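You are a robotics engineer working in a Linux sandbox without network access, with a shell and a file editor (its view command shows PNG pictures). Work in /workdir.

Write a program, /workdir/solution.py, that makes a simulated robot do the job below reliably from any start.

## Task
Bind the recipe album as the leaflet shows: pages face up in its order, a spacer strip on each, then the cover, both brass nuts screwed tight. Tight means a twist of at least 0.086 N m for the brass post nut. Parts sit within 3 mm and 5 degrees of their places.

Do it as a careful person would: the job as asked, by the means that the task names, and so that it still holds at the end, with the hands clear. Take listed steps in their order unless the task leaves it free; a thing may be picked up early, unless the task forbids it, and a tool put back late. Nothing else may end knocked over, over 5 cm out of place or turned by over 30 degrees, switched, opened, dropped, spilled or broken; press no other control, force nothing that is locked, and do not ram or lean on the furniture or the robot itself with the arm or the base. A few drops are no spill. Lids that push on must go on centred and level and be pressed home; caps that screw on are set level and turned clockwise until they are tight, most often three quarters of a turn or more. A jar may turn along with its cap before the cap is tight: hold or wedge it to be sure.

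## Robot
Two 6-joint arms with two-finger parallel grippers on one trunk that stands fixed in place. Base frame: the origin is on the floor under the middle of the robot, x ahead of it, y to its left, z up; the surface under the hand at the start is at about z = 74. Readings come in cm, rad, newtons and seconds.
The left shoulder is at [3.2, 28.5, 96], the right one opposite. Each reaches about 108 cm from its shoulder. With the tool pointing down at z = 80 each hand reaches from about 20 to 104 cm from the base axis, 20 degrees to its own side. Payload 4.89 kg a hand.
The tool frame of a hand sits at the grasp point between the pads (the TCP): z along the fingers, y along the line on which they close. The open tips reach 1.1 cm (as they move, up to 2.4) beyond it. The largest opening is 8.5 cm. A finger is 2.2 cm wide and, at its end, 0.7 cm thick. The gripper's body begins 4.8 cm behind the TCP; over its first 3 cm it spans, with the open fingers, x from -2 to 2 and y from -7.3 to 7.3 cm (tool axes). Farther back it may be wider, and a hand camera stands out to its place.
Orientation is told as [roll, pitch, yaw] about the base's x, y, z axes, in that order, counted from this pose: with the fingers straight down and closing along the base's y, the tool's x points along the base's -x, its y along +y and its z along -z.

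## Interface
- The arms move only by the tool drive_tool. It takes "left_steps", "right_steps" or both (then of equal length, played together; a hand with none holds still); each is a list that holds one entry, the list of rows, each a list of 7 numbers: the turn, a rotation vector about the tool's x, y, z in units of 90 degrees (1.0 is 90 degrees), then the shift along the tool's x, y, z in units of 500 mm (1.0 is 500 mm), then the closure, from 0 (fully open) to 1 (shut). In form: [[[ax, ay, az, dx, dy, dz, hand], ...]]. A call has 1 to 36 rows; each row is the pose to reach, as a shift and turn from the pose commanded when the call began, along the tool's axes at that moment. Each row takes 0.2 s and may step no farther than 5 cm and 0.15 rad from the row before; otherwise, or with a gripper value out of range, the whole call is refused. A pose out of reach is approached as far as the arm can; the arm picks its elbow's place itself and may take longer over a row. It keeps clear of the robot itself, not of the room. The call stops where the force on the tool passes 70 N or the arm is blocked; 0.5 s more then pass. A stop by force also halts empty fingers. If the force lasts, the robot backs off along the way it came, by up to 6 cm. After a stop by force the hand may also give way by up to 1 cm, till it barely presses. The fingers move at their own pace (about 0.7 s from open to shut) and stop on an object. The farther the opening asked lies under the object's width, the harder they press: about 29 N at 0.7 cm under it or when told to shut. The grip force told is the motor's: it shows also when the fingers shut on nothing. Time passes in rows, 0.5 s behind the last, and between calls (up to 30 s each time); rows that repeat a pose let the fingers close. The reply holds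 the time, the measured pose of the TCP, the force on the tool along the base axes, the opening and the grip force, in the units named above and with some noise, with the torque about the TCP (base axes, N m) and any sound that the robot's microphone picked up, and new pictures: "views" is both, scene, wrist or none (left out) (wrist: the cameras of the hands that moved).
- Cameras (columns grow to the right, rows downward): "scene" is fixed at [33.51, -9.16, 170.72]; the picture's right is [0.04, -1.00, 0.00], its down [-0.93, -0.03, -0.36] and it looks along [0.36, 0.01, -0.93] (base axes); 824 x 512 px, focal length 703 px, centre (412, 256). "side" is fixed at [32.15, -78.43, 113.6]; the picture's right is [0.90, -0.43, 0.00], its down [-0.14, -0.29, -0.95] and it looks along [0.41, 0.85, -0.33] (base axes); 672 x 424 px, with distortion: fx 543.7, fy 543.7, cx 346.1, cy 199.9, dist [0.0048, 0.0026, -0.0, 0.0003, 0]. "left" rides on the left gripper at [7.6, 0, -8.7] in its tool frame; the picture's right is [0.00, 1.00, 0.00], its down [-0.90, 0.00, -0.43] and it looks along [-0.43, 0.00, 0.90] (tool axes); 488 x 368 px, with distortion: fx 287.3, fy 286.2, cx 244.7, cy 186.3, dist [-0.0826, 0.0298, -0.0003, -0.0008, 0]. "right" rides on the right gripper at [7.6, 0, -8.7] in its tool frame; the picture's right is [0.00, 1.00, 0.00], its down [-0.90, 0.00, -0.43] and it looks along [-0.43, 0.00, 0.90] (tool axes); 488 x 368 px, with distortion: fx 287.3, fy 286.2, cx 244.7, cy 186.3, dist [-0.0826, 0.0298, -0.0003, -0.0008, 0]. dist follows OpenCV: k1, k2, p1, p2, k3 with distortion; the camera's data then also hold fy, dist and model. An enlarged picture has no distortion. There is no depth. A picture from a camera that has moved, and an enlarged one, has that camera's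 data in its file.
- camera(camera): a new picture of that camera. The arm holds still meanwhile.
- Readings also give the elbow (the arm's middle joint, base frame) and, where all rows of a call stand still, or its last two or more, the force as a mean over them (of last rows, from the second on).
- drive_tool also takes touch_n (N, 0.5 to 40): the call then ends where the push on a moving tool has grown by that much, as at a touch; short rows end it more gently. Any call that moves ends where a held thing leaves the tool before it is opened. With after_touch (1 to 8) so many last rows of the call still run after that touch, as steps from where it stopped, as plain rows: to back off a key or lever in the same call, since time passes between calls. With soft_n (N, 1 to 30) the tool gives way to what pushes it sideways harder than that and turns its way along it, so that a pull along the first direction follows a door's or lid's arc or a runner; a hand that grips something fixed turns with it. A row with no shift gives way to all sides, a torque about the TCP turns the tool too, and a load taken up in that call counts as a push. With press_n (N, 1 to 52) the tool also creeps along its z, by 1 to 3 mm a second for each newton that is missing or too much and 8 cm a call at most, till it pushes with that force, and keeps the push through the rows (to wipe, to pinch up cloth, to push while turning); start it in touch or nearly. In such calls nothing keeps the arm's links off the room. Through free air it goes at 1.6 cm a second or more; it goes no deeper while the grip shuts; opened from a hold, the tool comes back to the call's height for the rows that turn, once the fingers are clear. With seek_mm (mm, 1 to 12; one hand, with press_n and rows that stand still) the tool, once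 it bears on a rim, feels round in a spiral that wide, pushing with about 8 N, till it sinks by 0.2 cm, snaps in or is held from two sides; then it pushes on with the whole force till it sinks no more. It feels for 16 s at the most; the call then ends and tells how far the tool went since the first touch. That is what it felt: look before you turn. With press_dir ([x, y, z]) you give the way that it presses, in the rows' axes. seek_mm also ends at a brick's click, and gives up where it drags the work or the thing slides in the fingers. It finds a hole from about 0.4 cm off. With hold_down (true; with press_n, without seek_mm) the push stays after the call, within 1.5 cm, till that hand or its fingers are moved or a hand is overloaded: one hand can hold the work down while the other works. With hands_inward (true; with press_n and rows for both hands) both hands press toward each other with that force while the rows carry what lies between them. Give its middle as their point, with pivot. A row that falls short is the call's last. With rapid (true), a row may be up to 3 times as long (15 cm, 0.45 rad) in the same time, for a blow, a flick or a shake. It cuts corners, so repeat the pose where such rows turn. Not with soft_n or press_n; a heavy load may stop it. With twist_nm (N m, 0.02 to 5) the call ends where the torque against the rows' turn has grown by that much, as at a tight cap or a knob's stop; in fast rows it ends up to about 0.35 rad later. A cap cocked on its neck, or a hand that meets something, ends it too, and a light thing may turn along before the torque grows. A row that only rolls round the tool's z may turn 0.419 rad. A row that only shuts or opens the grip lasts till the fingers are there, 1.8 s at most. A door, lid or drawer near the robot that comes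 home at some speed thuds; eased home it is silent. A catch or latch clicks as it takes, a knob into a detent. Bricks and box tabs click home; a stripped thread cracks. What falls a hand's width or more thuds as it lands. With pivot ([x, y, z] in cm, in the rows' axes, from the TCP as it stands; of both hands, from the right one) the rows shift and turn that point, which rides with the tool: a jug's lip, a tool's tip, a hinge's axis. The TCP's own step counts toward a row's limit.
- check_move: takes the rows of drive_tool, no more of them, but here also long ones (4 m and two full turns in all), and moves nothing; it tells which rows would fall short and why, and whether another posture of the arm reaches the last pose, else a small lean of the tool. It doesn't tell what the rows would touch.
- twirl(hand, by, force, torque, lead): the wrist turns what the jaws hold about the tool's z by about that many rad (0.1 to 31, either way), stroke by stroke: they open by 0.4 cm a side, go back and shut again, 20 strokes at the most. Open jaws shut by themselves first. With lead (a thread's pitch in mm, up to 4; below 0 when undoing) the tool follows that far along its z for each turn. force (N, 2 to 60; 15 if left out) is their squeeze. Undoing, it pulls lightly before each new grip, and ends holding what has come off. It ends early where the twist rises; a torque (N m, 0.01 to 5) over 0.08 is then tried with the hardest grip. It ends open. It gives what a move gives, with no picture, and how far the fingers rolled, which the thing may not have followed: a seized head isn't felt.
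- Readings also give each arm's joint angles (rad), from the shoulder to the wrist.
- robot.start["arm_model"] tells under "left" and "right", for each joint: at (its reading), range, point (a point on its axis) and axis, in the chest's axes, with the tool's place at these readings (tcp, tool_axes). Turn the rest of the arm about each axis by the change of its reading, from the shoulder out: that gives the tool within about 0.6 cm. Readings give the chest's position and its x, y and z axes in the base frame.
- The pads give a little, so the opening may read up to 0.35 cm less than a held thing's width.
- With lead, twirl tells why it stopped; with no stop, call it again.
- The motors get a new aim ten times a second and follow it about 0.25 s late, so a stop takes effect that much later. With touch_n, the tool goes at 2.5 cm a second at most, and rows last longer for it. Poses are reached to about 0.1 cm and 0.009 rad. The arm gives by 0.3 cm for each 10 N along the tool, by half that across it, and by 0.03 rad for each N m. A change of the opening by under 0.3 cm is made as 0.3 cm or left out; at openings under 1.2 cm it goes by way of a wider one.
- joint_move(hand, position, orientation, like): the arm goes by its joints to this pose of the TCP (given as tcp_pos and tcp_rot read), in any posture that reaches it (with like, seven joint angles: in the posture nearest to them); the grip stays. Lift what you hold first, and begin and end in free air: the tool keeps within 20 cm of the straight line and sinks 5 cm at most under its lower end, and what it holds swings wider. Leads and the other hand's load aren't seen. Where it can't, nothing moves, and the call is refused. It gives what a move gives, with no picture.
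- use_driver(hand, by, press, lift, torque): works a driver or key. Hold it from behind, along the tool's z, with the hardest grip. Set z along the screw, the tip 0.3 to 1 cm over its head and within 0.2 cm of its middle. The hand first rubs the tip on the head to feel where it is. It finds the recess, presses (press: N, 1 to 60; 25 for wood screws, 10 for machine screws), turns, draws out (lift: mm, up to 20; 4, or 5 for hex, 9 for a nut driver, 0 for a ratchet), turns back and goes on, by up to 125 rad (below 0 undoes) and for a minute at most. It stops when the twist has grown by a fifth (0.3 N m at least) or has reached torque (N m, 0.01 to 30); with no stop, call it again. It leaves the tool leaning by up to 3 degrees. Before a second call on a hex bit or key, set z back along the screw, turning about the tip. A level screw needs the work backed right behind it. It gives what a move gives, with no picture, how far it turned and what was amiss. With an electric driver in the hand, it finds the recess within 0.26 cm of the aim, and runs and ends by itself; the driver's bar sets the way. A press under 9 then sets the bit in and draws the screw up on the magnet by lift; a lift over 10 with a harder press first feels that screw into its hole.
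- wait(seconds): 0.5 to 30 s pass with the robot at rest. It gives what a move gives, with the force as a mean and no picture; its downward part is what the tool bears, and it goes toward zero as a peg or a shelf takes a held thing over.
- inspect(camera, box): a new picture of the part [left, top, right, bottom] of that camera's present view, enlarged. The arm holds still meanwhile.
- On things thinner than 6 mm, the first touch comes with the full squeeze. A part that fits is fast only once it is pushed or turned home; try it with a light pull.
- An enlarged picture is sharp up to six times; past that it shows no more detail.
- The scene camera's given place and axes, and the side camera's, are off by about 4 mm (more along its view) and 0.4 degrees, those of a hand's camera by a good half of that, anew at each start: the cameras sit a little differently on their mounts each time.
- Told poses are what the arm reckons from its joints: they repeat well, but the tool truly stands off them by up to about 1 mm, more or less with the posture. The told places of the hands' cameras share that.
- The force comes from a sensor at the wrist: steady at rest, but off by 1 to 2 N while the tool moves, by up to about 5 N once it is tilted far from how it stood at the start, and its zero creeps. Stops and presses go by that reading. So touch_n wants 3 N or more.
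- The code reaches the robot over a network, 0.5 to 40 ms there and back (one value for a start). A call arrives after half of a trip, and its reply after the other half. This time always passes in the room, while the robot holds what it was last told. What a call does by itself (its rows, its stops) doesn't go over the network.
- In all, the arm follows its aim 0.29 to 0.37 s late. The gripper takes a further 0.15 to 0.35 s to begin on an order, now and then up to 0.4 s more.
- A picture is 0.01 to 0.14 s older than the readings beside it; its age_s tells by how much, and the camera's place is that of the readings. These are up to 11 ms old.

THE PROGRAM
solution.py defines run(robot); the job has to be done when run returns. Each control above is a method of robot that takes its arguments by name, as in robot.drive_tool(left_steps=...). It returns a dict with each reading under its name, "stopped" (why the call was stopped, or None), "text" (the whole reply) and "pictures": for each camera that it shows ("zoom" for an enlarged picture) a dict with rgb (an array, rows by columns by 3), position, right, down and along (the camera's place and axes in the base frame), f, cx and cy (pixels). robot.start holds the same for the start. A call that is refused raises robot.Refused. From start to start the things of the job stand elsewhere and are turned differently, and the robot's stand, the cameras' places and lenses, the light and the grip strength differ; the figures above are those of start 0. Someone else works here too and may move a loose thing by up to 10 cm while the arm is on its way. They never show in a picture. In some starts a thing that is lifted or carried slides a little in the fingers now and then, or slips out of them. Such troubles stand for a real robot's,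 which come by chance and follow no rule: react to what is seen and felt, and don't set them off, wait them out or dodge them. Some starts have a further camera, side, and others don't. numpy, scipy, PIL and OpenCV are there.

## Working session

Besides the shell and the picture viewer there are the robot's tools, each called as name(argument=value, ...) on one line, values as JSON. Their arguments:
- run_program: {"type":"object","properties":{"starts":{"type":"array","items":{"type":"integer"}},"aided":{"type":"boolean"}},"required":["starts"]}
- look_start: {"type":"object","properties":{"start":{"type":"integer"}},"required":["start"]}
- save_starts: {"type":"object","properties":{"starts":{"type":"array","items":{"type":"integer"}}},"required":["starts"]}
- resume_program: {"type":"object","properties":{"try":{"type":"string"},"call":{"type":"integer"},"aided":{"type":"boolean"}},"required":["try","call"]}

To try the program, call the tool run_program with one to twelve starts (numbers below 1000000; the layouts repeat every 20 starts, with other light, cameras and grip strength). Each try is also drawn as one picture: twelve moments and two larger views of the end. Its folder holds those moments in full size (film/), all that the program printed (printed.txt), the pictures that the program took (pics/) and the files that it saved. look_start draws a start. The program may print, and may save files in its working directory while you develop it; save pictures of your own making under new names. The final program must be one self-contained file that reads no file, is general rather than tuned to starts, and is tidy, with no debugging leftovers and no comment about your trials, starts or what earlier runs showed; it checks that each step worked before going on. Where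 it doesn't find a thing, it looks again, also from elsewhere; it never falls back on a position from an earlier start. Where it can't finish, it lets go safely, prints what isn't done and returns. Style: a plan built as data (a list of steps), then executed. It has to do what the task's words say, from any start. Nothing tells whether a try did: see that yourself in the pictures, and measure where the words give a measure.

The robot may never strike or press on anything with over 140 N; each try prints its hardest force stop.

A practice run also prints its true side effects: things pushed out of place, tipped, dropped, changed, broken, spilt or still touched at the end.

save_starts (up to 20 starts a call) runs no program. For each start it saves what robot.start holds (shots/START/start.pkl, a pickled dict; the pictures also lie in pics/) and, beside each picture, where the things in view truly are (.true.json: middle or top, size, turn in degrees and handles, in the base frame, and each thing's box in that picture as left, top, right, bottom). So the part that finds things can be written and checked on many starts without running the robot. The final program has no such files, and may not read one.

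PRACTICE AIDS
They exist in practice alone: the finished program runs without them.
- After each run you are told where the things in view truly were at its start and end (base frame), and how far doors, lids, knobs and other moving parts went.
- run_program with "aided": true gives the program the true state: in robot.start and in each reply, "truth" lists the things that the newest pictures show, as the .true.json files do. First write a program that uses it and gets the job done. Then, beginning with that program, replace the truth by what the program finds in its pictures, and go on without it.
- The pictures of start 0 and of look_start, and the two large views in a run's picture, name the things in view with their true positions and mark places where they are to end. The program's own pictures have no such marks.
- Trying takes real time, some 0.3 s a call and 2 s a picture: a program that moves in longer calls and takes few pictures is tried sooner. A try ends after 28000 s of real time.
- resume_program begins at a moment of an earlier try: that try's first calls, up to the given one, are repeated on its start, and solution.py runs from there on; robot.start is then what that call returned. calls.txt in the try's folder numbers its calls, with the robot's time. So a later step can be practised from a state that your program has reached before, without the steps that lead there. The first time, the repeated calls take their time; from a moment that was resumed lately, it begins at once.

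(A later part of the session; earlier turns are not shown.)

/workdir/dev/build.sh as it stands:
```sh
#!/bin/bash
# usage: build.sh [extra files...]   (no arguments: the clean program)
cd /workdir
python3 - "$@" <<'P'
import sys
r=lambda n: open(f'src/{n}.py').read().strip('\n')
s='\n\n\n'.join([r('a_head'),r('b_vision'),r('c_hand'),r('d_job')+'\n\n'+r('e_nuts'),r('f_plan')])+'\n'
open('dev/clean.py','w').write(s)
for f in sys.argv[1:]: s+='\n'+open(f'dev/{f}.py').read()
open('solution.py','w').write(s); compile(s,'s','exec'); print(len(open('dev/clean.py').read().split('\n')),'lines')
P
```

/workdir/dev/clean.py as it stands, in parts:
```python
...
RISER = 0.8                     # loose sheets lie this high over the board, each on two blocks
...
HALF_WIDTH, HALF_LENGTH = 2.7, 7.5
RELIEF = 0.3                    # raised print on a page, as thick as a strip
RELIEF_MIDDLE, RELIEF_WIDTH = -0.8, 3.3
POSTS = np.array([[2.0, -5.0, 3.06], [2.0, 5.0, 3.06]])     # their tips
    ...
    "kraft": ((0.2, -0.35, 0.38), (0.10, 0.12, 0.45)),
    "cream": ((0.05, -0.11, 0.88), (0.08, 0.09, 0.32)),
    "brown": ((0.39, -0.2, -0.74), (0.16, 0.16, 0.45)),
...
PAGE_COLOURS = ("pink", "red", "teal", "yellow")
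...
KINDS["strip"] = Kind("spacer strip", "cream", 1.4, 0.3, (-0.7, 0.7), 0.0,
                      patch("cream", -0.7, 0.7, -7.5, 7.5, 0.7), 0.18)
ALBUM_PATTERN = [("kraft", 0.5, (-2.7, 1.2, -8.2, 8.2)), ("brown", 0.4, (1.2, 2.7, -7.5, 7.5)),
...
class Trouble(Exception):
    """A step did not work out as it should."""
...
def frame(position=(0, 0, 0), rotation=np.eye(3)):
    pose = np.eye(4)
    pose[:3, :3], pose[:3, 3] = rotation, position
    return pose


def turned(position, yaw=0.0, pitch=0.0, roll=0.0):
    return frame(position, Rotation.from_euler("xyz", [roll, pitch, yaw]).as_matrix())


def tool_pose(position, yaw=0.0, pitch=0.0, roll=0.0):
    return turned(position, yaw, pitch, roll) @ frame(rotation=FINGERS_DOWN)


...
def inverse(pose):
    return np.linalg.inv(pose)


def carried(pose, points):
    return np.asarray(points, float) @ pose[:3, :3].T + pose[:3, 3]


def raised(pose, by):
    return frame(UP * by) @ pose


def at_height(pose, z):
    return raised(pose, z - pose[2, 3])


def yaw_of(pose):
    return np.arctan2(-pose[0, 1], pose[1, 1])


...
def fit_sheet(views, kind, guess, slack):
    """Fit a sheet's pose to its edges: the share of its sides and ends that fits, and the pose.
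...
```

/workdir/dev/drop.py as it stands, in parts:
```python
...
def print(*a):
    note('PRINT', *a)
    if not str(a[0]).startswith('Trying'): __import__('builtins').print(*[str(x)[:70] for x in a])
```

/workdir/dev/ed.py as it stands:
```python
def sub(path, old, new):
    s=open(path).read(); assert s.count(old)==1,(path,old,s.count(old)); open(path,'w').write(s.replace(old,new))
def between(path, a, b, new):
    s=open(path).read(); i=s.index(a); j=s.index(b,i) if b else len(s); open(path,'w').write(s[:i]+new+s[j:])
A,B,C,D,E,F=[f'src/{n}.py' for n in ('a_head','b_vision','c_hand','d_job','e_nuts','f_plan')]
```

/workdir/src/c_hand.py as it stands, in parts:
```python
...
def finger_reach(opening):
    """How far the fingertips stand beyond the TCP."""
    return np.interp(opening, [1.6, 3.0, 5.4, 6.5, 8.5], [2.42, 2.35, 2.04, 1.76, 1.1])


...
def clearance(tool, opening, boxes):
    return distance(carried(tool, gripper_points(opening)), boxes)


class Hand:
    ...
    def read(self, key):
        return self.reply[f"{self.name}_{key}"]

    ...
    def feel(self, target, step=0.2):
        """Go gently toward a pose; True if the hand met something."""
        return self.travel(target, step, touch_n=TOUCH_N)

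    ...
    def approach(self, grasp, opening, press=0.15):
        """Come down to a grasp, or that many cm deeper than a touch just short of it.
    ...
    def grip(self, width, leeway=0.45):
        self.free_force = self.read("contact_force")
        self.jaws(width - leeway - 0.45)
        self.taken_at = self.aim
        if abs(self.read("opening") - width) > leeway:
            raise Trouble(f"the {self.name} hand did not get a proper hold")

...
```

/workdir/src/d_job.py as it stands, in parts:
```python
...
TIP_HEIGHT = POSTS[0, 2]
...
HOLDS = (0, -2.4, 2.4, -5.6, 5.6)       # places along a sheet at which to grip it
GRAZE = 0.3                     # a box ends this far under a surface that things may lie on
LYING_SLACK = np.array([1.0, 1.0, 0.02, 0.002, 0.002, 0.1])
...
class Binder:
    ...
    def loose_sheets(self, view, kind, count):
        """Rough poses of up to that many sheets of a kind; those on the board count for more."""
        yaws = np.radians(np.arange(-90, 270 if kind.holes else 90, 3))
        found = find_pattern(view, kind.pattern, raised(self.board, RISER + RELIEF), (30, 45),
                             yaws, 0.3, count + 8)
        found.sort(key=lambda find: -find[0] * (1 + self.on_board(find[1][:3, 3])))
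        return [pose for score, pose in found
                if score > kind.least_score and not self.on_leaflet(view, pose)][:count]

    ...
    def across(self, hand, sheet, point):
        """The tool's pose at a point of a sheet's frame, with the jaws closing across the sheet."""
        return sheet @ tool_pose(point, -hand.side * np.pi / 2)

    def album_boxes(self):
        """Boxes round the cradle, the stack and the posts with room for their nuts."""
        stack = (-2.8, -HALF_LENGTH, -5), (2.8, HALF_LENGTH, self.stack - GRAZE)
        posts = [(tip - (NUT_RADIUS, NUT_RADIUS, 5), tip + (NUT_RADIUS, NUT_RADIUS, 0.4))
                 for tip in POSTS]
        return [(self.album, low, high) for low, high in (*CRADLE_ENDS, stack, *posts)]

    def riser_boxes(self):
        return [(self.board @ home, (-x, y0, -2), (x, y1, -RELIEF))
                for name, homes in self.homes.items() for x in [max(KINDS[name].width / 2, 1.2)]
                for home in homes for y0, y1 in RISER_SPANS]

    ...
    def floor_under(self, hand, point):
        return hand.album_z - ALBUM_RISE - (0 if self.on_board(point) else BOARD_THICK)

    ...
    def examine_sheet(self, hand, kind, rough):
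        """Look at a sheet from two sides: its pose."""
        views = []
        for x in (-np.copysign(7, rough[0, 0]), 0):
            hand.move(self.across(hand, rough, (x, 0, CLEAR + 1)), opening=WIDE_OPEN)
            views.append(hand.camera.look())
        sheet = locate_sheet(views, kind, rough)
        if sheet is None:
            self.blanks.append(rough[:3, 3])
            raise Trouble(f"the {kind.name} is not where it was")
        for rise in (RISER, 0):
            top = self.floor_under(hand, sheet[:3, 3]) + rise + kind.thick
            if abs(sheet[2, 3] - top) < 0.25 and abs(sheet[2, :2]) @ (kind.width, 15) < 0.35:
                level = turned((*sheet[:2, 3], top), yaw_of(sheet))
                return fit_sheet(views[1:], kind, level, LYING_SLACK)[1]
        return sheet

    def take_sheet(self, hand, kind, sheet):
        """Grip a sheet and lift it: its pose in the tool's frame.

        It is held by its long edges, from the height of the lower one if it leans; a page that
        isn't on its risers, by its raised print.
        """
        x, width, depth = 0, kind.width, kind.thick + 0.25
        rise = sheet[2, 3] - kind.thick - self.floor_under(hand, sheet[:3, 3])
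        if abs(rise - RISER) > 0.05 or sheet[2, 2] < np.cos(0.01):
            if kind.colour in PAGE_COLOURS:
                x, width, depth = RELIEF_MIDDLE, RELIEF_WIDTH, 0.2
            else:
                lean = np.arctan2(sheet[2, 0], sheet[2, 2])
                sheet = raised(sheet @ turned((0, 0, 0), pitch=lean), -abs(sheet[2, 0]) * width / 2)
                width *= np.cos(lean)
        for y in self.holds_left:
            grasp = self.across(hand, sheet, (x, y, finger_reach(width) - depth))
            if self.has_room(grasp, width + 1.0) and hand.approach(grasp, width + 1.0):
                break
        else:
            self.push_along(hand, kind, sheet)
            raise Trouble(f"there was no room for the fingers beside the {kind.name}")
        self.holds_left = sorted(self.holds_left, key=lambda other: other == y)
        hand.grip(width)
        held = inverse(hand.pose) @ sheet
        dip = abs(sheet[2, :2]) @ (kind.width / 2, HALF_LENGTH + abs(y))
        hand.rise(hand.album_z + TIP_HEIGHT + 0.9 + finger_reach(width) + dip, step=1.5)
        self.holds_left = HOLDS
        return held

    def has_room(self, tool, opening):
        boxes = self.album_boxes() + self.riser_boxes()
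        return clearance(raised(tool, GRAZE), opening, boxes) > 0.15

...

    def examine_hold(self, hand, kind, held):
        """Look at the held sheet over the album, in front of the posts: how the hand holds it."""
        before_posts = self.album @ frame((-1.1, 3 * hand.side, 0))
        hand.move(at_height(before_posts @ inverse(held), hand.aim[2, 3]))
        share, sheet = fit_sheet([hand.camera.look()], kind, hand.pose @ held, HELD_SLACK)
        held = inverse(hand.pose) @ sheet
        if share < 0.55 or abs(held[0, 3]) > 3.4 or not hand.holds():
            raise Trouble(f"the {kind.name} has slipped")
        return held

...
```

```bash
cd /workdir && cp -r src dev/src_029 && python3 - <<'P'
exec(open('dev/ed.py').read())
sub(A,'"cream": ((0.05, -0.11, 0.88)','"cream": ((0.06, -0.13, 0.76)')
sub(A,'-7.5, 7.5, 0.7), 0.18)','-7.5, 7.5, 0.7), 0.25)')
sub(D,"yaws, 0.3, count + 8)","yaws, 0.3, count + 30)")
between(D,"        for rise in (RISER, 0):","    def examine_hold(self",'''        for rise in (RISER, 0):
            top = self.floor_under(hand, sheet[:3, 3]) + rise + kind.thick
            if abs(sheet[2, 3] - top) < 0.25 and abs(sheet[2, :2]) @ (kind.width, 15) < 0.35:
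                level = turned((*sheet[:2, 3], top), yaw_of(sheet))
                return fit_sheet(views[1:], kind, level, LYING_SLACK)[1]
        return sheet if kind.holes else self.rest_strip(hand, sheet)

    def rest_strip(self, hand, strip):
        """How a strip must lie if it is on the top page: on its print, or tipped off its edge."""
        on_page = inverse(self.album) @ strip
        x, y, _ = on_page[:3, 3]
        if abs(x) > POSTS[0, 0] - 0.3 or abs(y) > 5 or on_page[1, 1] < 0.99 or self.stack < 0.4:
            return strip
        tipped = x > RELIEF_MIDDLE + RELIEF_WIDTH / 2 - 0.2
        top = hand.album_z + self.stack + 2 * RELIEF
        return turned((*strip[:2, 3], top), yaw_of(strip), tipped * GRIP_LEAN)

    def take_sheet(self, hand, kind, sheet):
        """Grip a sheet and lift it: its pose in the tool's frame.

        It is held by its long edges, from the height of the lower one if it leans; a page that
        isn't on its risers, by its raised print.
        """
        x, width, depth = 0, kind.width, kind.thick + 0.25
        rise = sheet[2, 3] - kind.thick - self.floor_under(hand, sheet[:3, 3])
        if kind.colour not in PAGE_COLOURS:
            lean = np.arctan2(sheet[2, 0], sheet[2, 2])
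            lean -= np.clip(lean, -GRIP_LEAN, GRIP_LEAN)
            sheet = raised(sheet @ turned((0, 0, 0), pitch=lean), -np.sin(abs(lean)) * width / 2)
            width *= np.cos(lean)
        elif abs(rise - RISER) > 0.05 or sheet[2, 2] < np.cos(0.01):
            x, width, depth = RELIEF_MIDDLE, RELIEF_WIDTH, 0.2
        for y in self.holds_left:
            grasp = self.across(hand, sheet, (x, y, finger_reach(width) - depth))
            if (self.has_room(grasp, width) and self.has_room(grasp, width + 1.0)
                    and hand.approach(grasp, width + 1.0)):
                break
        else:
            self.push_along(hand, sheet)
            raise Trouble(f"there was no room for the fingers beside the {kind.name}")
        self.holds_left = sorted(self.holds_left, key=lambda other: other == y)
        hand.grip(width)
        held = inverse(hand.pose) @ sheet
        dip = abs(sheet[2, :2]) @ (kind.width / 2, HALF_LENGTH + abs(y))
        hand.rise(hand.album_z + TIP_HEIGHT + 0.9 + finger_reach(width) + dip, step=1.5)
        self.holds_left = HOLDS
        return held

    def has_room(self, tool, opening):
        boxes = self.album_boxes() + self.riser_boxes()
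        return clearance(raised(tool, GRAZE), opening, boxes) > 0.15

    def push_along(self, hand, sheet):
        """Push a sheet over the board by one end, till the other is out from beside the album."""
        out = -carried(inverse(sheet), self.album[:3, 3])[1]
        way = np.copysign(1, out)
        stroke = way * max(5.6 - abs(out), 2.6)
        for x in (0, -0.7, 0.7, -1.4, 1.4, -2.1, 2.1):
            behind = carried(sheet, (x, -way * (HALF_LENGTH + 1.3), 0))
            start = at_height(tool_pose(behind, yaw_of(sheet)),
                              self.floor_under(hand, behind) + finger_reach(0) - 0.25)
            if (all(self.has_room(start @ frame((0, y, 0)), 0) for y in np.linspace(0, stroke, 6))
                    and hand.approach(start, 0, press=-0.12)):
                hand.feel(hand.aim @ frame((0, stroke, 0)), step=0.4)
                return

''')
sub(D,"GRAZE = 0.3 ","GRIP_LEAN = 0.16                # fingers that lean more ride over an edge that lies on something\nGRAZE = 0.3 ")
P
dev/build.sh rec drop; python3 dev/t11.py '02[345789]'
```

```text
1431 lines
326
(0.0, 0.17, 0.0, '8.86', 295, [3.8, 1.6, -0.7])
(0.27, 0.15, 0.0, '8.86', 492, [4.0, 1.6, -0.9])
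(0.28, 0.16, 0.0, '8.86', 468, [4.0, 1.6, -0.9])
(0.35, 0.16, 0.0, '9.92', 344, [1.0, 0.9, 1.2])
(0.36, 0.16, 0.0, '9.92', 350, [1.0, 0.9, 1.2])
(0.41, 0.15, 0.0, '9.86', 477, [1.0, -0.6, 1.7])
(0.41, 0.2, 0.0, '8.83', 323, [-13.0, -23.2, -0.5])
(0.42, 0.19, 0.0, '8.83', 287, [-12.9, -23.2, -0.5])
(0.44, 0.17, 0.0, '3.14', 158, [-2.9, 1.8, 0.7])
false on board [0.21, 0.22, 0.22, 0.23, 0.23, 0.23, 0.24, 0.25] off [0.0, 0.0, 0.0, 0.0, 0.0, 0.0, 0.0, 0.0]
```

```bash
cd /workdir; ls; ls dev; wc -l src/*; cat src/a_head.py src/b_vision.py
```

```text
dev
pics
runs
shots
solution.py
src
start0
a1.png
a2.png
build.sh
clean.py
col.py
common.py
drift.py
drop.py
e1.py
e2.py
e3.py
e4.py
e5.py
e6.py
ed.py
f_nuts.py
f_sheets.py
lg.sh
lib0.py
m0.png
m12.png
m16.png
m4.png
m8.png
mont.py
nh.py
only_nuts.py
only_sheets.py
rec.py
rect.py
replay.py
s2.py
sheet.py
src_016
src_022
src_025
src_027
src_028
src_029
st.py
st.sh
summ.py
t1.py
t10.py
t11.py
t2.py
t3.py
t4.py
t5.py
t6.py
t7.py
t8.py
t9.py
tl.sh
two.py
two_tries.py
v1.py
v2.py
v3.py
v4.py
x1.py
x2.py
x3.py
x4.py
  170 src/a_head.py
  395 src/b_vision.py
  182 src/c_hand.py
  387 src/d_job.py
  234 src/e_nuts.py
   56 src/f_plan.py
 1424 total
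"""Bind the recipe album: pages in the leaflet's order, a strip on each, the cover, two nuts.

Lengths are in cm, angles in rad, poses are 4 x 4 matrices in the base frame.
A sheet's frame lies in the middle of its top face: x across it toward the spine, y along it.
The album's frame is that of its back cover. A nut's z points out of its closed top.
"""
import itertools
from collections import namedtuple

import cv2
import numpy as np
from scipy.optimize import least_squares
from scipy.spatial.transform import Rotation

# ---------------------------------------------------------------- the kit

TABLE_Z = 74.0                  # rough; the hands feel for the true heights
BOARD_HALF = (15.0, 33.0)
BOARD_THICK = 1.1
RISER = 0.8                     # loose sheets lie this high over the board, each on two blocks
RISER_SPANS = [(-4.3, -2.9), (2.9, 4.3)]
ALBUM_RISE = 1.44               # top of the back cover over the board
CRADLE_TOP = 0.5                # over the back cover
CRADLE_ENDS = [((-3.5, -8.3, -5), (3.5, -4.2, CRADLE_TOP)), ((-3.5, 4.2, -5), (3.5, 8.3, CRADLE_TOP))]
HALF_WIDTH, HALF_LENGTH = 2.7, 7.5
RELIEF = 0.3                    # raised print on a page, as thick as a strip
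RELIEF_MIDDLE, RELIEF_WIDTH = -0.8, 3.3
POSTS = np.array([[2.0, -5.0, 3.06], [2.0, 5.0, 3.06]])     # their tips
SHOULDER = 2.18                 # under this height a post is thicker
PLAY = 0.1                      # a stir this wide centres the posts' thin ends in the holes
NUT_RADIUS, NUT_HALF = 0.8, 0.55
NUT_LEAD_IN = 0.35              # a nut slips this far onto its post before the thread takes
PITCH = 0.08
TIGHT_NM = (0.15, 0.13, 0.12)   # the most that the grip can give; 0.086 N m count as tight
LEAFLET_LEAN = np.radians(60)
LEAFLET_SIZE = (30.0, 42.0)
LEAFLET_PAGES = [(22.6, 0.0), (22.8, -13.5), (13.9, 13.5), (14.0, 0.0)]    # steps 2 to 5

# Tones against the board's grey: log red/green, log blue/green, log green; then their spreads.
COLOURS = {
    "red": ((1.15, -0.12, -0.65), (0.28, 0.18, 0.6)),
    "yellow": ((0.23, -1.35, 0.45), (0.16, 0.38, 0.6)),
    "teal": ((-1.0, -0.04, 0.28), (0.33, 0.16, 0.6)),
    "pink": ((0.41, 0.09, 0.33), (0.14, 0.10, 0.5)),
    "kraft": ((0.2, -0.35, 0.38), (0.10, 0.12, 0.45)),
    "cream": ((0.06, -0.13, 0.76), (0.08, 0.09, 0.32)),
    "brown": ((0.39, -0.2, -0.74), (0.16, 0.16, 0.45)),
}
PAGE_COLOURS = ("pink", "red", "teal", "yellow")


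def patch(colour, x0, x1, y0, y1, margin):
    """Pattern of a rectangle that has a colour which its surroundings lack."""
    around = [(x0 - margin, x0, y0, y1), (x1, x1 + margin, y0, y1),
              (x0, x1, y0 - margin, y0), (x0, x1, y1, y1 + margin)]
    return [(colour, 1.0, (x0, x1, y0, y1))] + [(colour, -0.25, box) for box in around]


def sheet_pattern(colour, cup=0.0):
    """Pattern of a page or cover; cup weighs the red cup that marks the title cover."""
    body = [(c, 0.7 * w, box) for c, w, box in patch(colour, -2.7, 1.2, -7.5, 7.5, 0.8)]
    return body + [("brown", 0.3, (1.2, 2.7, -7.5, 7.5)), ("red", cup, (-1.8, 0.2, 4.2, 5.8))]


# face: the span across the sheet that has its colour; holes: how far off its middle they lie.
Kind = namedtuple("Kind", "name colour width thick face holes pattern least_score")
KINDS = {c: Kind(c + " page", c, 5.4, 0.2, (-2.7, 1.2), 2.0, sheet_pattern(c), 0.25)
         for c in PAGE_COLOURS}
KINDS["cover"] = Kind("title cover", "kraft", 5.4, 0.24, (-2.7, 1.2), 2.0,
                      sheet_pattern("kraft", cup=0.5), 0.6)
KINDS["strip"] = Kind("spacer strip", "cream", 1.4, 0.3, (-0.7, 0.7), 0.0,
                      patch("cream", -0.7, 0.7, -7.5, 7.5, 0.7), 0.25)
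ALBUM_PATTERN = [("kraft", 0.5, (-2.7, 1.2, -8.2, 8.2)), ("brown", 0.4, (1.2, 2.7, -7.5, 7.5)),
                 ("kraft", 0.1, (1.2, 3.2, 7.6, 8.2)), ("kraft", 0.1, (1.2, 3.2, -8.2, -7.6)),
                 ("red", -0.5, (-1.8, 0.2, 4.2, 5.8))]
BOARD_PATTERN = patch("dark", -14.3, 14.3, -32.3, 32.3, 2.0)
LEAFLET_PATTERN = (patch("dark", 2.7, 7.15, -19.65, -7.5, 1.0)
                   + [("dark", 0.5, (3.3, 6.8, -5.0, 5.0))]
                   + [("dark", 0.1, (x - 1, x + 1, y - 4, y + 4)) for x, y in LEAFLET_PAGES]
                   + [("dark", -0.3, (9.0, 26.0, y - 1, y + 1)) for y in (-6.75, 6.75)])
NUT_PATTERN = ([("brass", 1.0, (-0.55, 0.55, -0.55, 0.55))]
               + [("brass", -0.5, box) for _, _, box in patch("brass", -1.2, 1.2, -1.2, 1.2, 0.6)[1:]])


class Trouble(Exception):
    """A step did not work out as it should."""


# ---------------------------------------------------------------- geometry

UP = np.array([0.0, 0.0, 1.0])
FINGERS_DOWN = np.diag([-1.0, 1.0, -1.0])


def frame(position=(0, 0, 0), rotation=np.eye(3)):
    pose = np.eye(4)
    pose[:3, :3], pose[:3, 3] = rotation, position
    return pose


def turned(position, yaw=0.0, pitch=0.0, roll=0.0):
    return frame(position, Rotation.from_euler("xyz", [roll, pitch, yaw]).as_matrix())


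def tool_pose(position, yaw=0.0, pitch=0.0, roll=0.0):
    return turned(position, yaw, pitch, roll) @ frame(rotation=FINGERS_DOWN)


def tool_angles(pose):
    """Yaw, pitch and roll as tool_pose takes them."""
    return Rotation.from_matrix(pose[:3, :3] @ FINGERS_DOWN).as_euler("xyz")[::-1]


def nudge(vector):
    return frame(vector[:3], Rotation.from_rotvec(vector[3:]).as_matrix())


def inverse(pose):
    return np.linalg.inv(pose)


def carried(pose, points):
    return np.asarray(points, float) @ pose[:3, :3].T + pose[:3, 3]


def raised(pose, by):
    return frame(UP * by) @ pose


def at_height(pose, z):
    return raised(pose, z - pose[2, 3])


def yaw_of(pose):
    return np.arctan2(-pose[0, 1], pose[1, 1])


def wrapped(angle):
    return (angle + np.pi) % (2 * np.pi) - np.pi


def unit(vectors):
    return vectors / np.linalg.norm(vectors, axis=-1, keepdims=True)


def square_to(directions):
    return directions[..., ::-1] * (1, -1)


def gap(one, other):
    """Distance and angle between two poses."""
    step = inverse(one) @ other
    return np.linalg.norm(step[:3, 3]), Rotation.from_matrix(step[:3, :3]).magnitude()


def along_axis(position, axis):
    """A pose whose z is the given axis."""
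    return turned(position, np.arctan2(axis[1], axis[0]), np.arccos(np.clip(axis[2], -1, 1)))


def rings(profile, count=48):
    """Points on a body of revolution, given as (radius, height) pairs."""
    angles = np.linspace(0, 2 * np.pi, count, endpoint=False)
    return np.array([(r * np.cos(a), r * np.sin(a), z) for r, z in profile for a in angles])


NUT_BODY = rings([(0.76, -0.55), (0.8, -0.51), (0.8, 0.49), (0.74, 0.55)])
POST_BODY = rings([(0.14, 0.0), (0.255, -0.22), (0.255, -0.7)])


# ---------------------------------------------------------------- seeing

SIDE_POINTS, END_POINTS = 12, 4     # places at which the edges of a sheet are looked for


class Camera:
    """What is learnt about one camera: how it sits on its mount and how it shows grey."""

    def __init__(self, robot, name):
        self.robot, self.name = robot, name
        self.mount = np.eye(4)
        self.grey = np.array([0.0, 0.0, 4.5])

    def look(self):
        return View(self.robot.camera(camera=self.name)["pictures"][self.name], self)

    def enlarge(self, view, point, radius):
        """An enlarged picture round a point; view is a whole picture from the same place."""
        size = np.array(view.rgb.shape[1::-1])
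        half = size * np.clip(radius * view.scale(point) / size[1], 1 / 12, 0.5)
        middle = np.clip(view.pixels(point), half, size - half)
        box = [int(round(v)) for v in (*(middle - half), *(middle + half))]
        return View(self.robot.inspect(camera=self.name, box=box)["pictures"]["zoom"], self)

    def balance(self, view, board):
        """Take the grey from the free lanes of the board."""
        lanes = [(x, y, 0) for x in np.arange(-12, 13) for y in np.arange(-14, 15)
                 if x > 5 or abs(y) > 9]
        tones = view.tones(view.colours(carried(board, lanes)))
        tones = tones[tones[:, 2] > -1.0]
        if len(tones) < 20:
            raise Trouble("the board is not in view")
        self.grey = self.grey + np.median(tones, axis=0)


class View:
    """One picture and the way in which it maps the room."""

    def __init__(self, picture, camera):
        self.camera = camera
        self.rgb = np.asarray(picture["rgb"], np.float32)
        axes = np.column_stack([picture[key] for key in ("right", "down", "along")])
        self.told = frame(picture["position"], axes)
        self.focal = np.array([picture["f"], picture.get("fy", picture["f"])])
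        self.centre = np.array([picture["cx"], picture["cy"]])
        self.distortion = picture.get("dist", np.zeros(5))

    @property
    def pose(self):
        return self.told @ self.camera.mount

    @property
    def eye(self):
        return self.pose[:3, 3]

    def scale(self, point):
        """Pixels for each cm at a point."""
        return self.focal[0] / carried(inverse(self.pose), point)[2]

    def pixels(self, points):
        seen = carried(inverse(self.pose), points)
        depth = np.maximum(seen[..., 2], 0.1)
        x, y = seen[..., 0] / depth, seen[..., 1] / depth
        k1, k2, p1, p2, k3 = self.distortion
        r = np.minimum(x * x + y * y, 1.5)
        bulge = 1 + r * (k1 + r * (k2 + r * k3))
        bent = [x * bulge + 2 * p1 * x * y + p2 * (r + 2 * x * x),
                y * bulge + 2 * p2 * x * y + p1 * (r + 2 * y * y)]
        return np.stack(bent, axis=-1) * self.focal + self.centre

    def ray(self, pixel):
        """The line of sight through a pixel of an enlarged picture."""
        return self.pose[:3, :3] @ unit(np.append((pixel - self.centre) / self.focal, 1))

    def onto(self, plane, points):
        """Where the lines of sight through points meet a frame's xy plane, in that frame."""
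        eye, points = carried(inverse(plane), self.eye), carried(inverse(plane), points)
        return eye + (points - eye) * eye[2] / (eye[2] - points[..., 2:])

    def sample(self, pixels):
        """Colours at pixels; black outside the picture."""
        grid = np.clip(pixels, -9, 9999).astype(np.float32).reshape(len(pixels), -1, 2)
        return cv2.remap(self.rgb, grid, None, cv2.INTER_LINEAR).reshape(*pixels.shape[:-1], 3)

    def colours(self, points):
        return self.sample(self.pixels(points))

    def tones(self, colours):
        red, green, blue = np.moveaxis(np.log(colours + 10.0), -1, 0)
        return np.stack([red - green, blue - green, green], axis=-1) - self.camera.grey


def yellowness(tones):
    """Near 0 for grey, red and brown, 0.25 for wood, 0.5 for brass."""
    red, blue = np.exp(tones[..., 0]), np.exp(tones[..., 1])
    return (np.minimum(red, 1) - blue) / np.maximum(red, 1)


def likeness(tones, colour, as_seen=None):
    """How well tones fit a named colour, from 0 to 1; as_seen is its tone in this picture."""
    if colour == "dark":
        return np.clip((np.percentile(tones[..., 2], 75) - tones[..., 2] - 0.15) / 0.35, 0, 1)
    if colour == "brass":
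        return np.clip((yellowness(tones) - 0.27) / 0.15, 0, 1)
    usual, spread = COLOURS[colour]
    off = (tones - (usual if as_seen is None else as_seen)) / spread
    return np.exp(-0.5 * np.sum(off ** 2, axis=-1))


def find_pattern(view, pattern, window, half, yaws, cell, count=1):
    """The best places for a pattern in the window's xy plane, as (score, pose) pairs."""
    xs, ys = (np.arange(-h, h + cell / 2, cell) for h in half)
    grid = np.stack(np.meshgrid(xs, ys, [0.0], indexing="ij"), axis=-1)[:, :, 0]
    tones = view.tones(view.colours(carried(window, grid)))
    pattern = [entry for entry in pattern if entry[1]]
    maps = {colour: likeness(tones, colour).astype(np.float32) for colour, _, _ in pattern}
    corner = np.abs([box for _, _, box in pattern]).max(axis=0)
    steps = int(np.hypot(corner[:2].max(), corner[2:].max()) / cell) + 1
    dx, dy = np.mgrid[-steps:steps + 1, -steps:steps + 1].astype(np.float32) * cell

    def inside(values, low, high):
        return np.clip(np.minimum(values - low, high - values) / cell + 0.5, 0, 1)

    best, best_yaw = np.full(grid.shape[:2], -9.0), np.zeros(grid.shape[:2])
    for yaw in yaws:
        x, y = dx * np.cos(yaw) + dy * np.sin(yaw), dy * np.cos(yaw) - dx * np.sin(yaw)
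        kernels = dict.fromkeys(maps, 0.0)
        for colour, weight, (x0, x1, y0, y1) in pattern:
            box = inside(x, x0, x1) * inside(y, y0, y1)
            kernels[colour] = kernels[colour] + weight * box / box.sum()
        score = sum(cv2.filter2D(maps[c], -1, kernels[c], borderType=cv2.BORDER_REPLICATE)
                    for c in maps)
        best_yaw[score > best] = yaw
        best = np.maximum(best, score)

    found = []
    for _ in range(count):
        peak = np.unravel_index(np.argmax(best), best.shape)
        place = turned(grid[peak], best_yaw[peak])
        found.append((best[peak], window @ place))
        off = np.abs(carried(inverse(place), grid))
        best[(off[..., 0] < corner[:2].max()) & (off[..., 1] < corner[2:].max())] = -9
    return found


def sheet_outline(kind, pose, eye):
    """Points round a sheet's coloured face and their outward directions, in its frame."""
    low, high = kind.face
    sides = [((x, y, 0), (way, 0, 0)) for x, way in ((low, -1), (high, 1))
             for y in np.linspace(-6.7, 6.7, SIDE_POINTS)]
    ends = [((x, way * HALF_LENGTH, 0), (0, way, 0)) for way in (-1, 1)
            for x in np.linspace(low + 0.45, high - 0.45, END_POINTS)]
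    points, outward = np.array(sides + ends, float).transpose(1, 0, 2)
    flank_shows = np.sum((carried(inverse(pose), eye) - points) * outward, axis=1) > 0
    printed = (outward[:, 0] > 0) & (high < kind.width / 2)
    points[flank_shows & ~printed, 2] = -kind.thick / 2
    return points, outward


def face_tones(view, pose, points):
    """The tone of a sheet's face round each point: one hue, but light and shade as they fall."""
    nearby = points[:, None] + np.outer(np.linspace(-1, 1, 5), (0, 1, 0))
    tones = view.tones(view.colours(carried(pose, nearby.clip(-7, 7))))
    face = np.median(tones, axis=1)
    face[:, :2] = np.median(face[:, :2], axis=0)
    return face


def sheet_edges(view, kind, pose, points, outward, span):
    """Look across each outline point for the edge: its offset, and whether there is one."""
    offsets = np.linspace(-span, span, 81 if span > 0.3 else 21)
    lengthwise = np.linspace(-0.2, 0.2, 5)[:, None] * np.cross(UP, outward)[:, None, None]
    probes = points[:, None, None] + offsets[:, None, None] * outward[:, None, None] + lengthwise
    colours = view.colours(carried(pose, probes))
    in_picture = colours.any(axis=(2, 3))
    colours = colours.mean(axis=2)
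    own = np.minimum(2 * likeness(view.tones(colours), kind.colour,
                                  face_tones(view, pose, points - 0.7 * outward)[:, None]), 1)
    between = (offsets[1:] + offsets[:-1]) / 2
    if span > 0.3:
        width = int(0.25 / (offsets[1] - offsets[0]))
        kernel = np.concatenate([np.arange(1, width + 1), -np.arange(width, 0, -1)])[None]
        drop = cv2.filter2D(own, -1, 2 * kernel / np.abs(kernel).sum(),
                            borderType=cv2.BORDER_REPLICATE)[:, 1:]
        best = np.argmax(drop - 0.15 * np.abs(between) / span, axis=1)
        rows = np.arange(len(points))
        beyond = in_picture[rows, np.minimum(best + width, len(between))]
        return between[best], (drop[rows, best] > 0.3) & beyond
    contrast = colours[:, :3].mean(axis=1) - colours[:, -3:].mean(axis=1)
    fall = np.maximum(np.einsum("psc,pc->ps", -np.diff(colours, axis=1), contrast), 1e-6) ** 3
    clear = (own[:, :3].mean(axis=1) - own[:, -3:].mean(axis=1) > 0.25) & in_picture[:, -1]
    return fall @ between / fall.sum(axis=1), clear


def soften(misses):
    """Residuals for least squares in which outliers count little."""
    return misses / (1 + (misses / 2) ** 2) ** 0.4


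def best_fit(misses, start, slack, noise):
    """The parameters that make the misses small and themselves stay within about slack."""
    return least_squares(lambda trial: np.append(soften(misses(trial) / noise), trial / slack),
                         start, x_scale=slack, max_nfev=20).x


def fit_sheet(views, kind, guess, slack):
    """Fit a sheet's pose to its edges: the share of its sides and ends that fits, and the pose.

    slack is how far each of its six freedoms may be off. A seventh is the number of pixels
    by which a bright thing looks larger than it is.
    """
    def sighting(view, pose, span):
        points, outward = sheet_outline(kind, pose, view.eye)
        offsets, clear = sheet_edges(view, kind, pose, points, outward, span)
        edges, beside = (view.pixels(carried(pose, points + offsets[:, None] * outward + aside))
                         for aside in (0, 0.1 * np.cross(outward, UP)))
        return view, points[clear], edges[clear], unit(square_to(beside - edges))[clear]

    def misses(trial):
        pose = guess @ nudge(trial[:6])
        return np.concatenate([np.sum((view.pixels(carried(pose, points)) - edges) * across, axis=1)
                               + trial[6] for view, points, edges, across in sightings]) / scale

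    change, scale = np.zeros(7), views[0].scale(guess[:3, 3])
    for span in (1.2, 0.5, 0.2, 0.16):
        sightings = [sighting(view, guess @ nudge(change[:6]), span) for view in views]
        change = best_fit(misses, change, np.append(slack, 0.3), span / 6)
    at_end = np.concatenate([np.abs(points[:, 1]) == HALF_LENGTH for _, points, _, _ in sightings])
    weights = np.where(at_end, 0.2 / END_POINTS, 0.3 / SIDE_POINTS) / len(views)
    return weights @ np.exp(-(misses(change) / 0.08) ** 4), guess @ nudge(change[:6])


def locate_sheet(views, kind, rough):
    """The pose of a sheet that may lean on something, from two pictures; None if it isn't there."""
    leans = sorted(itertools.product((0, -0.4, 0.4), (0, -0.2, 0.2), (0, 1.5, 3.5)),
                   key=np.count_nonzero)
    fits, slack = [], np.array([1, 1, 1, 0.15, 0.007 * kind.width ** 2, 0.1])
    for pitch, roll, rise in leans:
        window = raised(rough, rise) @ turned((0, 0, 0), 0, pitch, roll)
        _, guess = find_pattern(views[-1], kind.pattern, window, (kind.width / 2 + 2.5, 11),
                                np.radians(np.arange(-9, 10, 1.5)), 0.2)[0]
        fits.append(fit_sheet(views, kind, guess, slack))
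        if fits[-1][0] > 0.8:
            break
    share, sheet = max(fits, key=lambda fit: fit[0])
    return sheet if share > 0.5 else None


def brass_blob(view, point, radius):
    """Outline pixels of the brass spot of about that radius which lies nearest to a point."""
    size = radius * view.scale(point)
    colours = cv2.GaussianBlur(view.rgb, (0, 0), 1.5)
    tones = view.tones(colours)
    glare = (colours[..., 1] > 195) & (tones[..., 0] < 0.12)
    mask = yellowness(tones) > np.where(glare, 0.2, 0.38)
    disc = cv2.getStructuringElement(cv2.MORPH_ELLIPSE, (int(size / 4) | 1,) * 2)
    mask = cv2.morphologyEx(mask.astype(np.uint8), cv2.MORPH_CLOSE, disc)
    mask = cv2.morphologyEx(mask, cv2.MORPH_OPEN, disc)
    hulls = [cv2.convexHull(c) for c in
             cv2.findContours(mask, cv2.RETR_EXTERNAL, cv2.CHAIN_APPROX_SIMPLE)[0]]
    hulls = [h[:, 0].astype(float) for h in hulls
             if 0.45 < cv2.contourArea(h) / (np.pi * size ** 2) < 2.0]
    return min(hulls, key=lambda h: np.linalg.norm(h.mean(axis=0) - view.pixels(point)),
               default=None)


def silhouette(view, body, count=40):
    """Evenly spaced pixels round a convex body, with their outward directions."""
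    hull = cv2.convexHull(view.pixels(body).astype(np.float32))[:, 0]
    loop = np.vstack([hull, hull[:1]])
    run = np.append(0, np.cumsum(np.linalg.norm(np.diff(loop, axis=0), axis=1)))
    marks = (np.arange(count) + 0.5) * run[-1] / count
    pixels = np.column_stack([np.interp(marks, run, loop[:, i]) for i in (0, 1)])
    tangents = unit(np.diff(loop, axis=0)[np.searchsorted(run, marks) - 1])
    outward = square_to(tangents)
    return pixels, outward * np.sign(np.sum(outward * (pixels - hull.mean(axis=0))))


def brass_edges(view, pixels, outward, span):
    """Where the brass ends near these silhouette pixels: edge pixels and their directions."""
    offsets = np.arange(-int(span) - 2, int(span) + 3.0)
    lengthwise = np.arange(-2, 3)[:, None] * square_to(outward)[:, None, None]
    probes = pixels[:, None, None] + offsets[:, None, None] * outward[:, None, None] + lengthwise
    yellow = yellowness(view.tones(view.sample(probes).mean(axis=2)))
    fall = cv2.GaussianBlur(yellow[:, :-4] - yellow[:, 4:], (5, 1), 1.0)
    clear = fall.max(axis=1) > 0.06
    edges = pixels + offsets[2:-2][fall.argmax(axis=1), None] * outward
    return edges[clear], outward[clear]


def overhang(view, body, edges, outward):
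    """How far a body's silhouette stands out over the edges that were seen, in cm."""
    reach = (view.pixels(body) @ outward.T).max(axis=0) - np.sum(edges * outward, axis=1)
    return reach / view.scale(body[0])


def post_edges(view, tip):
    """The edges round the top of the post whose tip is expected near this point."""
    body, scale = POST_BODY + tip, view.scale(tip)
    pixels, outward = silhouette(view, body)
    upward = unit(view.pixels(tip) - view.pixels(tip - UP))
    free = outward @ upward > -0.2
    yellow = yellowness(view.tones(cv2.GaussianBlur(view.rgb, (0, 0), 0.03 * scale)))
    yellow = np.clip(yellow, 0.2, 0.5).astype(np.float32)
    shifts = np.mgrid[-30:31, -30:31].reshape(2, -1).T * 0.025 * scale

    def level(offset):
        probes = shifts[:, None] + (pixels + offset * scale * outward)[free]
        return cv2.remap(yellow, probes.astype(np.float32), None, cv2.INTER_LINEAR,
                         borderMode=cv2.BORDER_REPLICATE).mean(axis=1)

    score = level(-0.06) - level(0.06)
    if score.max() < 0.06:
        raise Trouble("a post is not where it should be")
    return brass_edges(view, pixels[free] + shifts[score.argmax()], outward[free], 0.06 * scale)


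def fit_nut(views, guess, slack):
    """Fit a nut's pose to its silhouettes: the share of them that fits, and the pose.

    slack is how far it may be off along and about the base's axes.
    """
    def moved(change):
        return frame(guess[:3, 3]) @ nudge(change) @ frame(rotation=guess[:3, :3])

    def misses(trial):
        body = carried(moved(trial), NUT_BODY)
        return np.concatenate([overhang(v, body, *e) for v, e in zip(views, edges)])

    change = np.zeros(6)
    for span in (0.35, 0.15, 0.08):
        body = carried(moved(change), NUT_BODY)
        edges = [brass_edges(v, *silhouette(v, body), span * v.scale(body[0])) for v in views]
        change = best_fit(misses, change, slack, span / 6)
    return np.exp(-(misses(change) / 0.04) ** 2).sum() / (40 * len(views)), moved(change)


def refit_nut(view, nut, slack):
    """A nut's pose, shifted to fit one more picture; None if it doesn't fit."""
    share, nut = fit_nut([view], nut, np.append(slack, [1e-3] * 3))
    return nut if share > 0.4 else None


def shows_hole(view, nut):
    """Whether the face of a nut that its z points out of has the threaded hole."""
    middle, rim = (view.tones(view.colours(carried(nut, rings([(r, NUT_HALF) for r in radii]))))
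                   for radii in ((0.06, 0.12, 0.18), (0.4, 0.5, 0.6)))
    return np.abs(middle - np.median(rim, axis=0))[:, 2].mean() > 0.15


def locate_nut(views, near):
    """The pose of a nut from enlarged pictures taken from two sides; None if there is none."""
    blobs = [brass_blob(view, near, NUT_RADIUS) for view in views]
    if any(blob is None for blob in blobs):
        return None
    rays = [v.ray((b.min(axis=0) + b.max(axis=0)) / 2) for v, b in zip(views, blobs)]
    across = [np.eye(3) - np.outer(ray, ray) for ray in rays]
    centre = np.linalg.solve(sum(across), sum(a @ v.eye for a, v in zip(across, views)))
    axes = [UP, *rings([(0.5, 0.87)], 6), *rings([(1, 0)], 12)[:6]]
    share, nut = max((fit_nut(views, along_axis(centre, axis), np.full(6, 0.5)) for axis in axes),
                     key=lambda fit: fit[0])
    if share < 0.45:
        return None
    over = turned((0, 0, 0), roll=np.pi)
    view, face = max(itertools.product(views, (nut, nut @ over)),
                     key=lambda pair: unit(pair[0].eye - centre) @ pair[1][:3, 2])
    return face @ over if shows_hole(view, face) else face


def locate_leaflet(view, board):
    """The leaflet's pose: from the middle of its foot, x up its slope, z out of its face."""
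    table = raised(board, -BOARD_THICK)
    leaflet = table @ turned((BOARD_HALF[0] + 3, 0, 0), pitch=-LEAFLET_LEAN)
    for half, cell in (((45, 50), 0.4), ((34, 34), 0.2)):
        score, seen = find_pattern(view, LEAFLET_PATTERN, leaflet, half,
                                   np.radians(np.arange(-12, 12.1, 1)) * cell / 0.4, cell)[0]
        left, right = view.onto(table, carried(seen, [(0, 15, 0), (0, -15, 0)]))
        yaw = np.arctan2(right[0] - left[0], left[1] - right[1])
        leaflet = table @ turned((left + right) / 2, yaw, -LEAFLET_LEAN)
    if score < 0.6:
        raise Trouble("the leaflet is not in view")
    return leaflet


def read_order(view, leaflet):
    """The colours of the pages in the order in which the leaflet's steps add them."""
    panel = np.mgrid[-3:3:0.15, -6:6:0.15, 0:1].transpose(1, 2, 3, 0)[:, :, 0]
    tones = [view.tones(view.colours(carried(leaflet, panel + (x, y, 0))))
             for x, y in LEAFLET_PAGES]
    shares = [{c: np.mean(likeness(t, c) > 0.3) for c in PAGE_COLOURS} for t in tones]
    order = max(itertools.permutations(PAGE_COLOURS),
                key=lambda colours: np.prod([s[c] for s, c in zip(shares, colours)]))
    if min(s[c] for s, c in zip(shares, order)) < 0.03:
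        raise Trouble("the leaflet's pages can't be made out")
    return order
```

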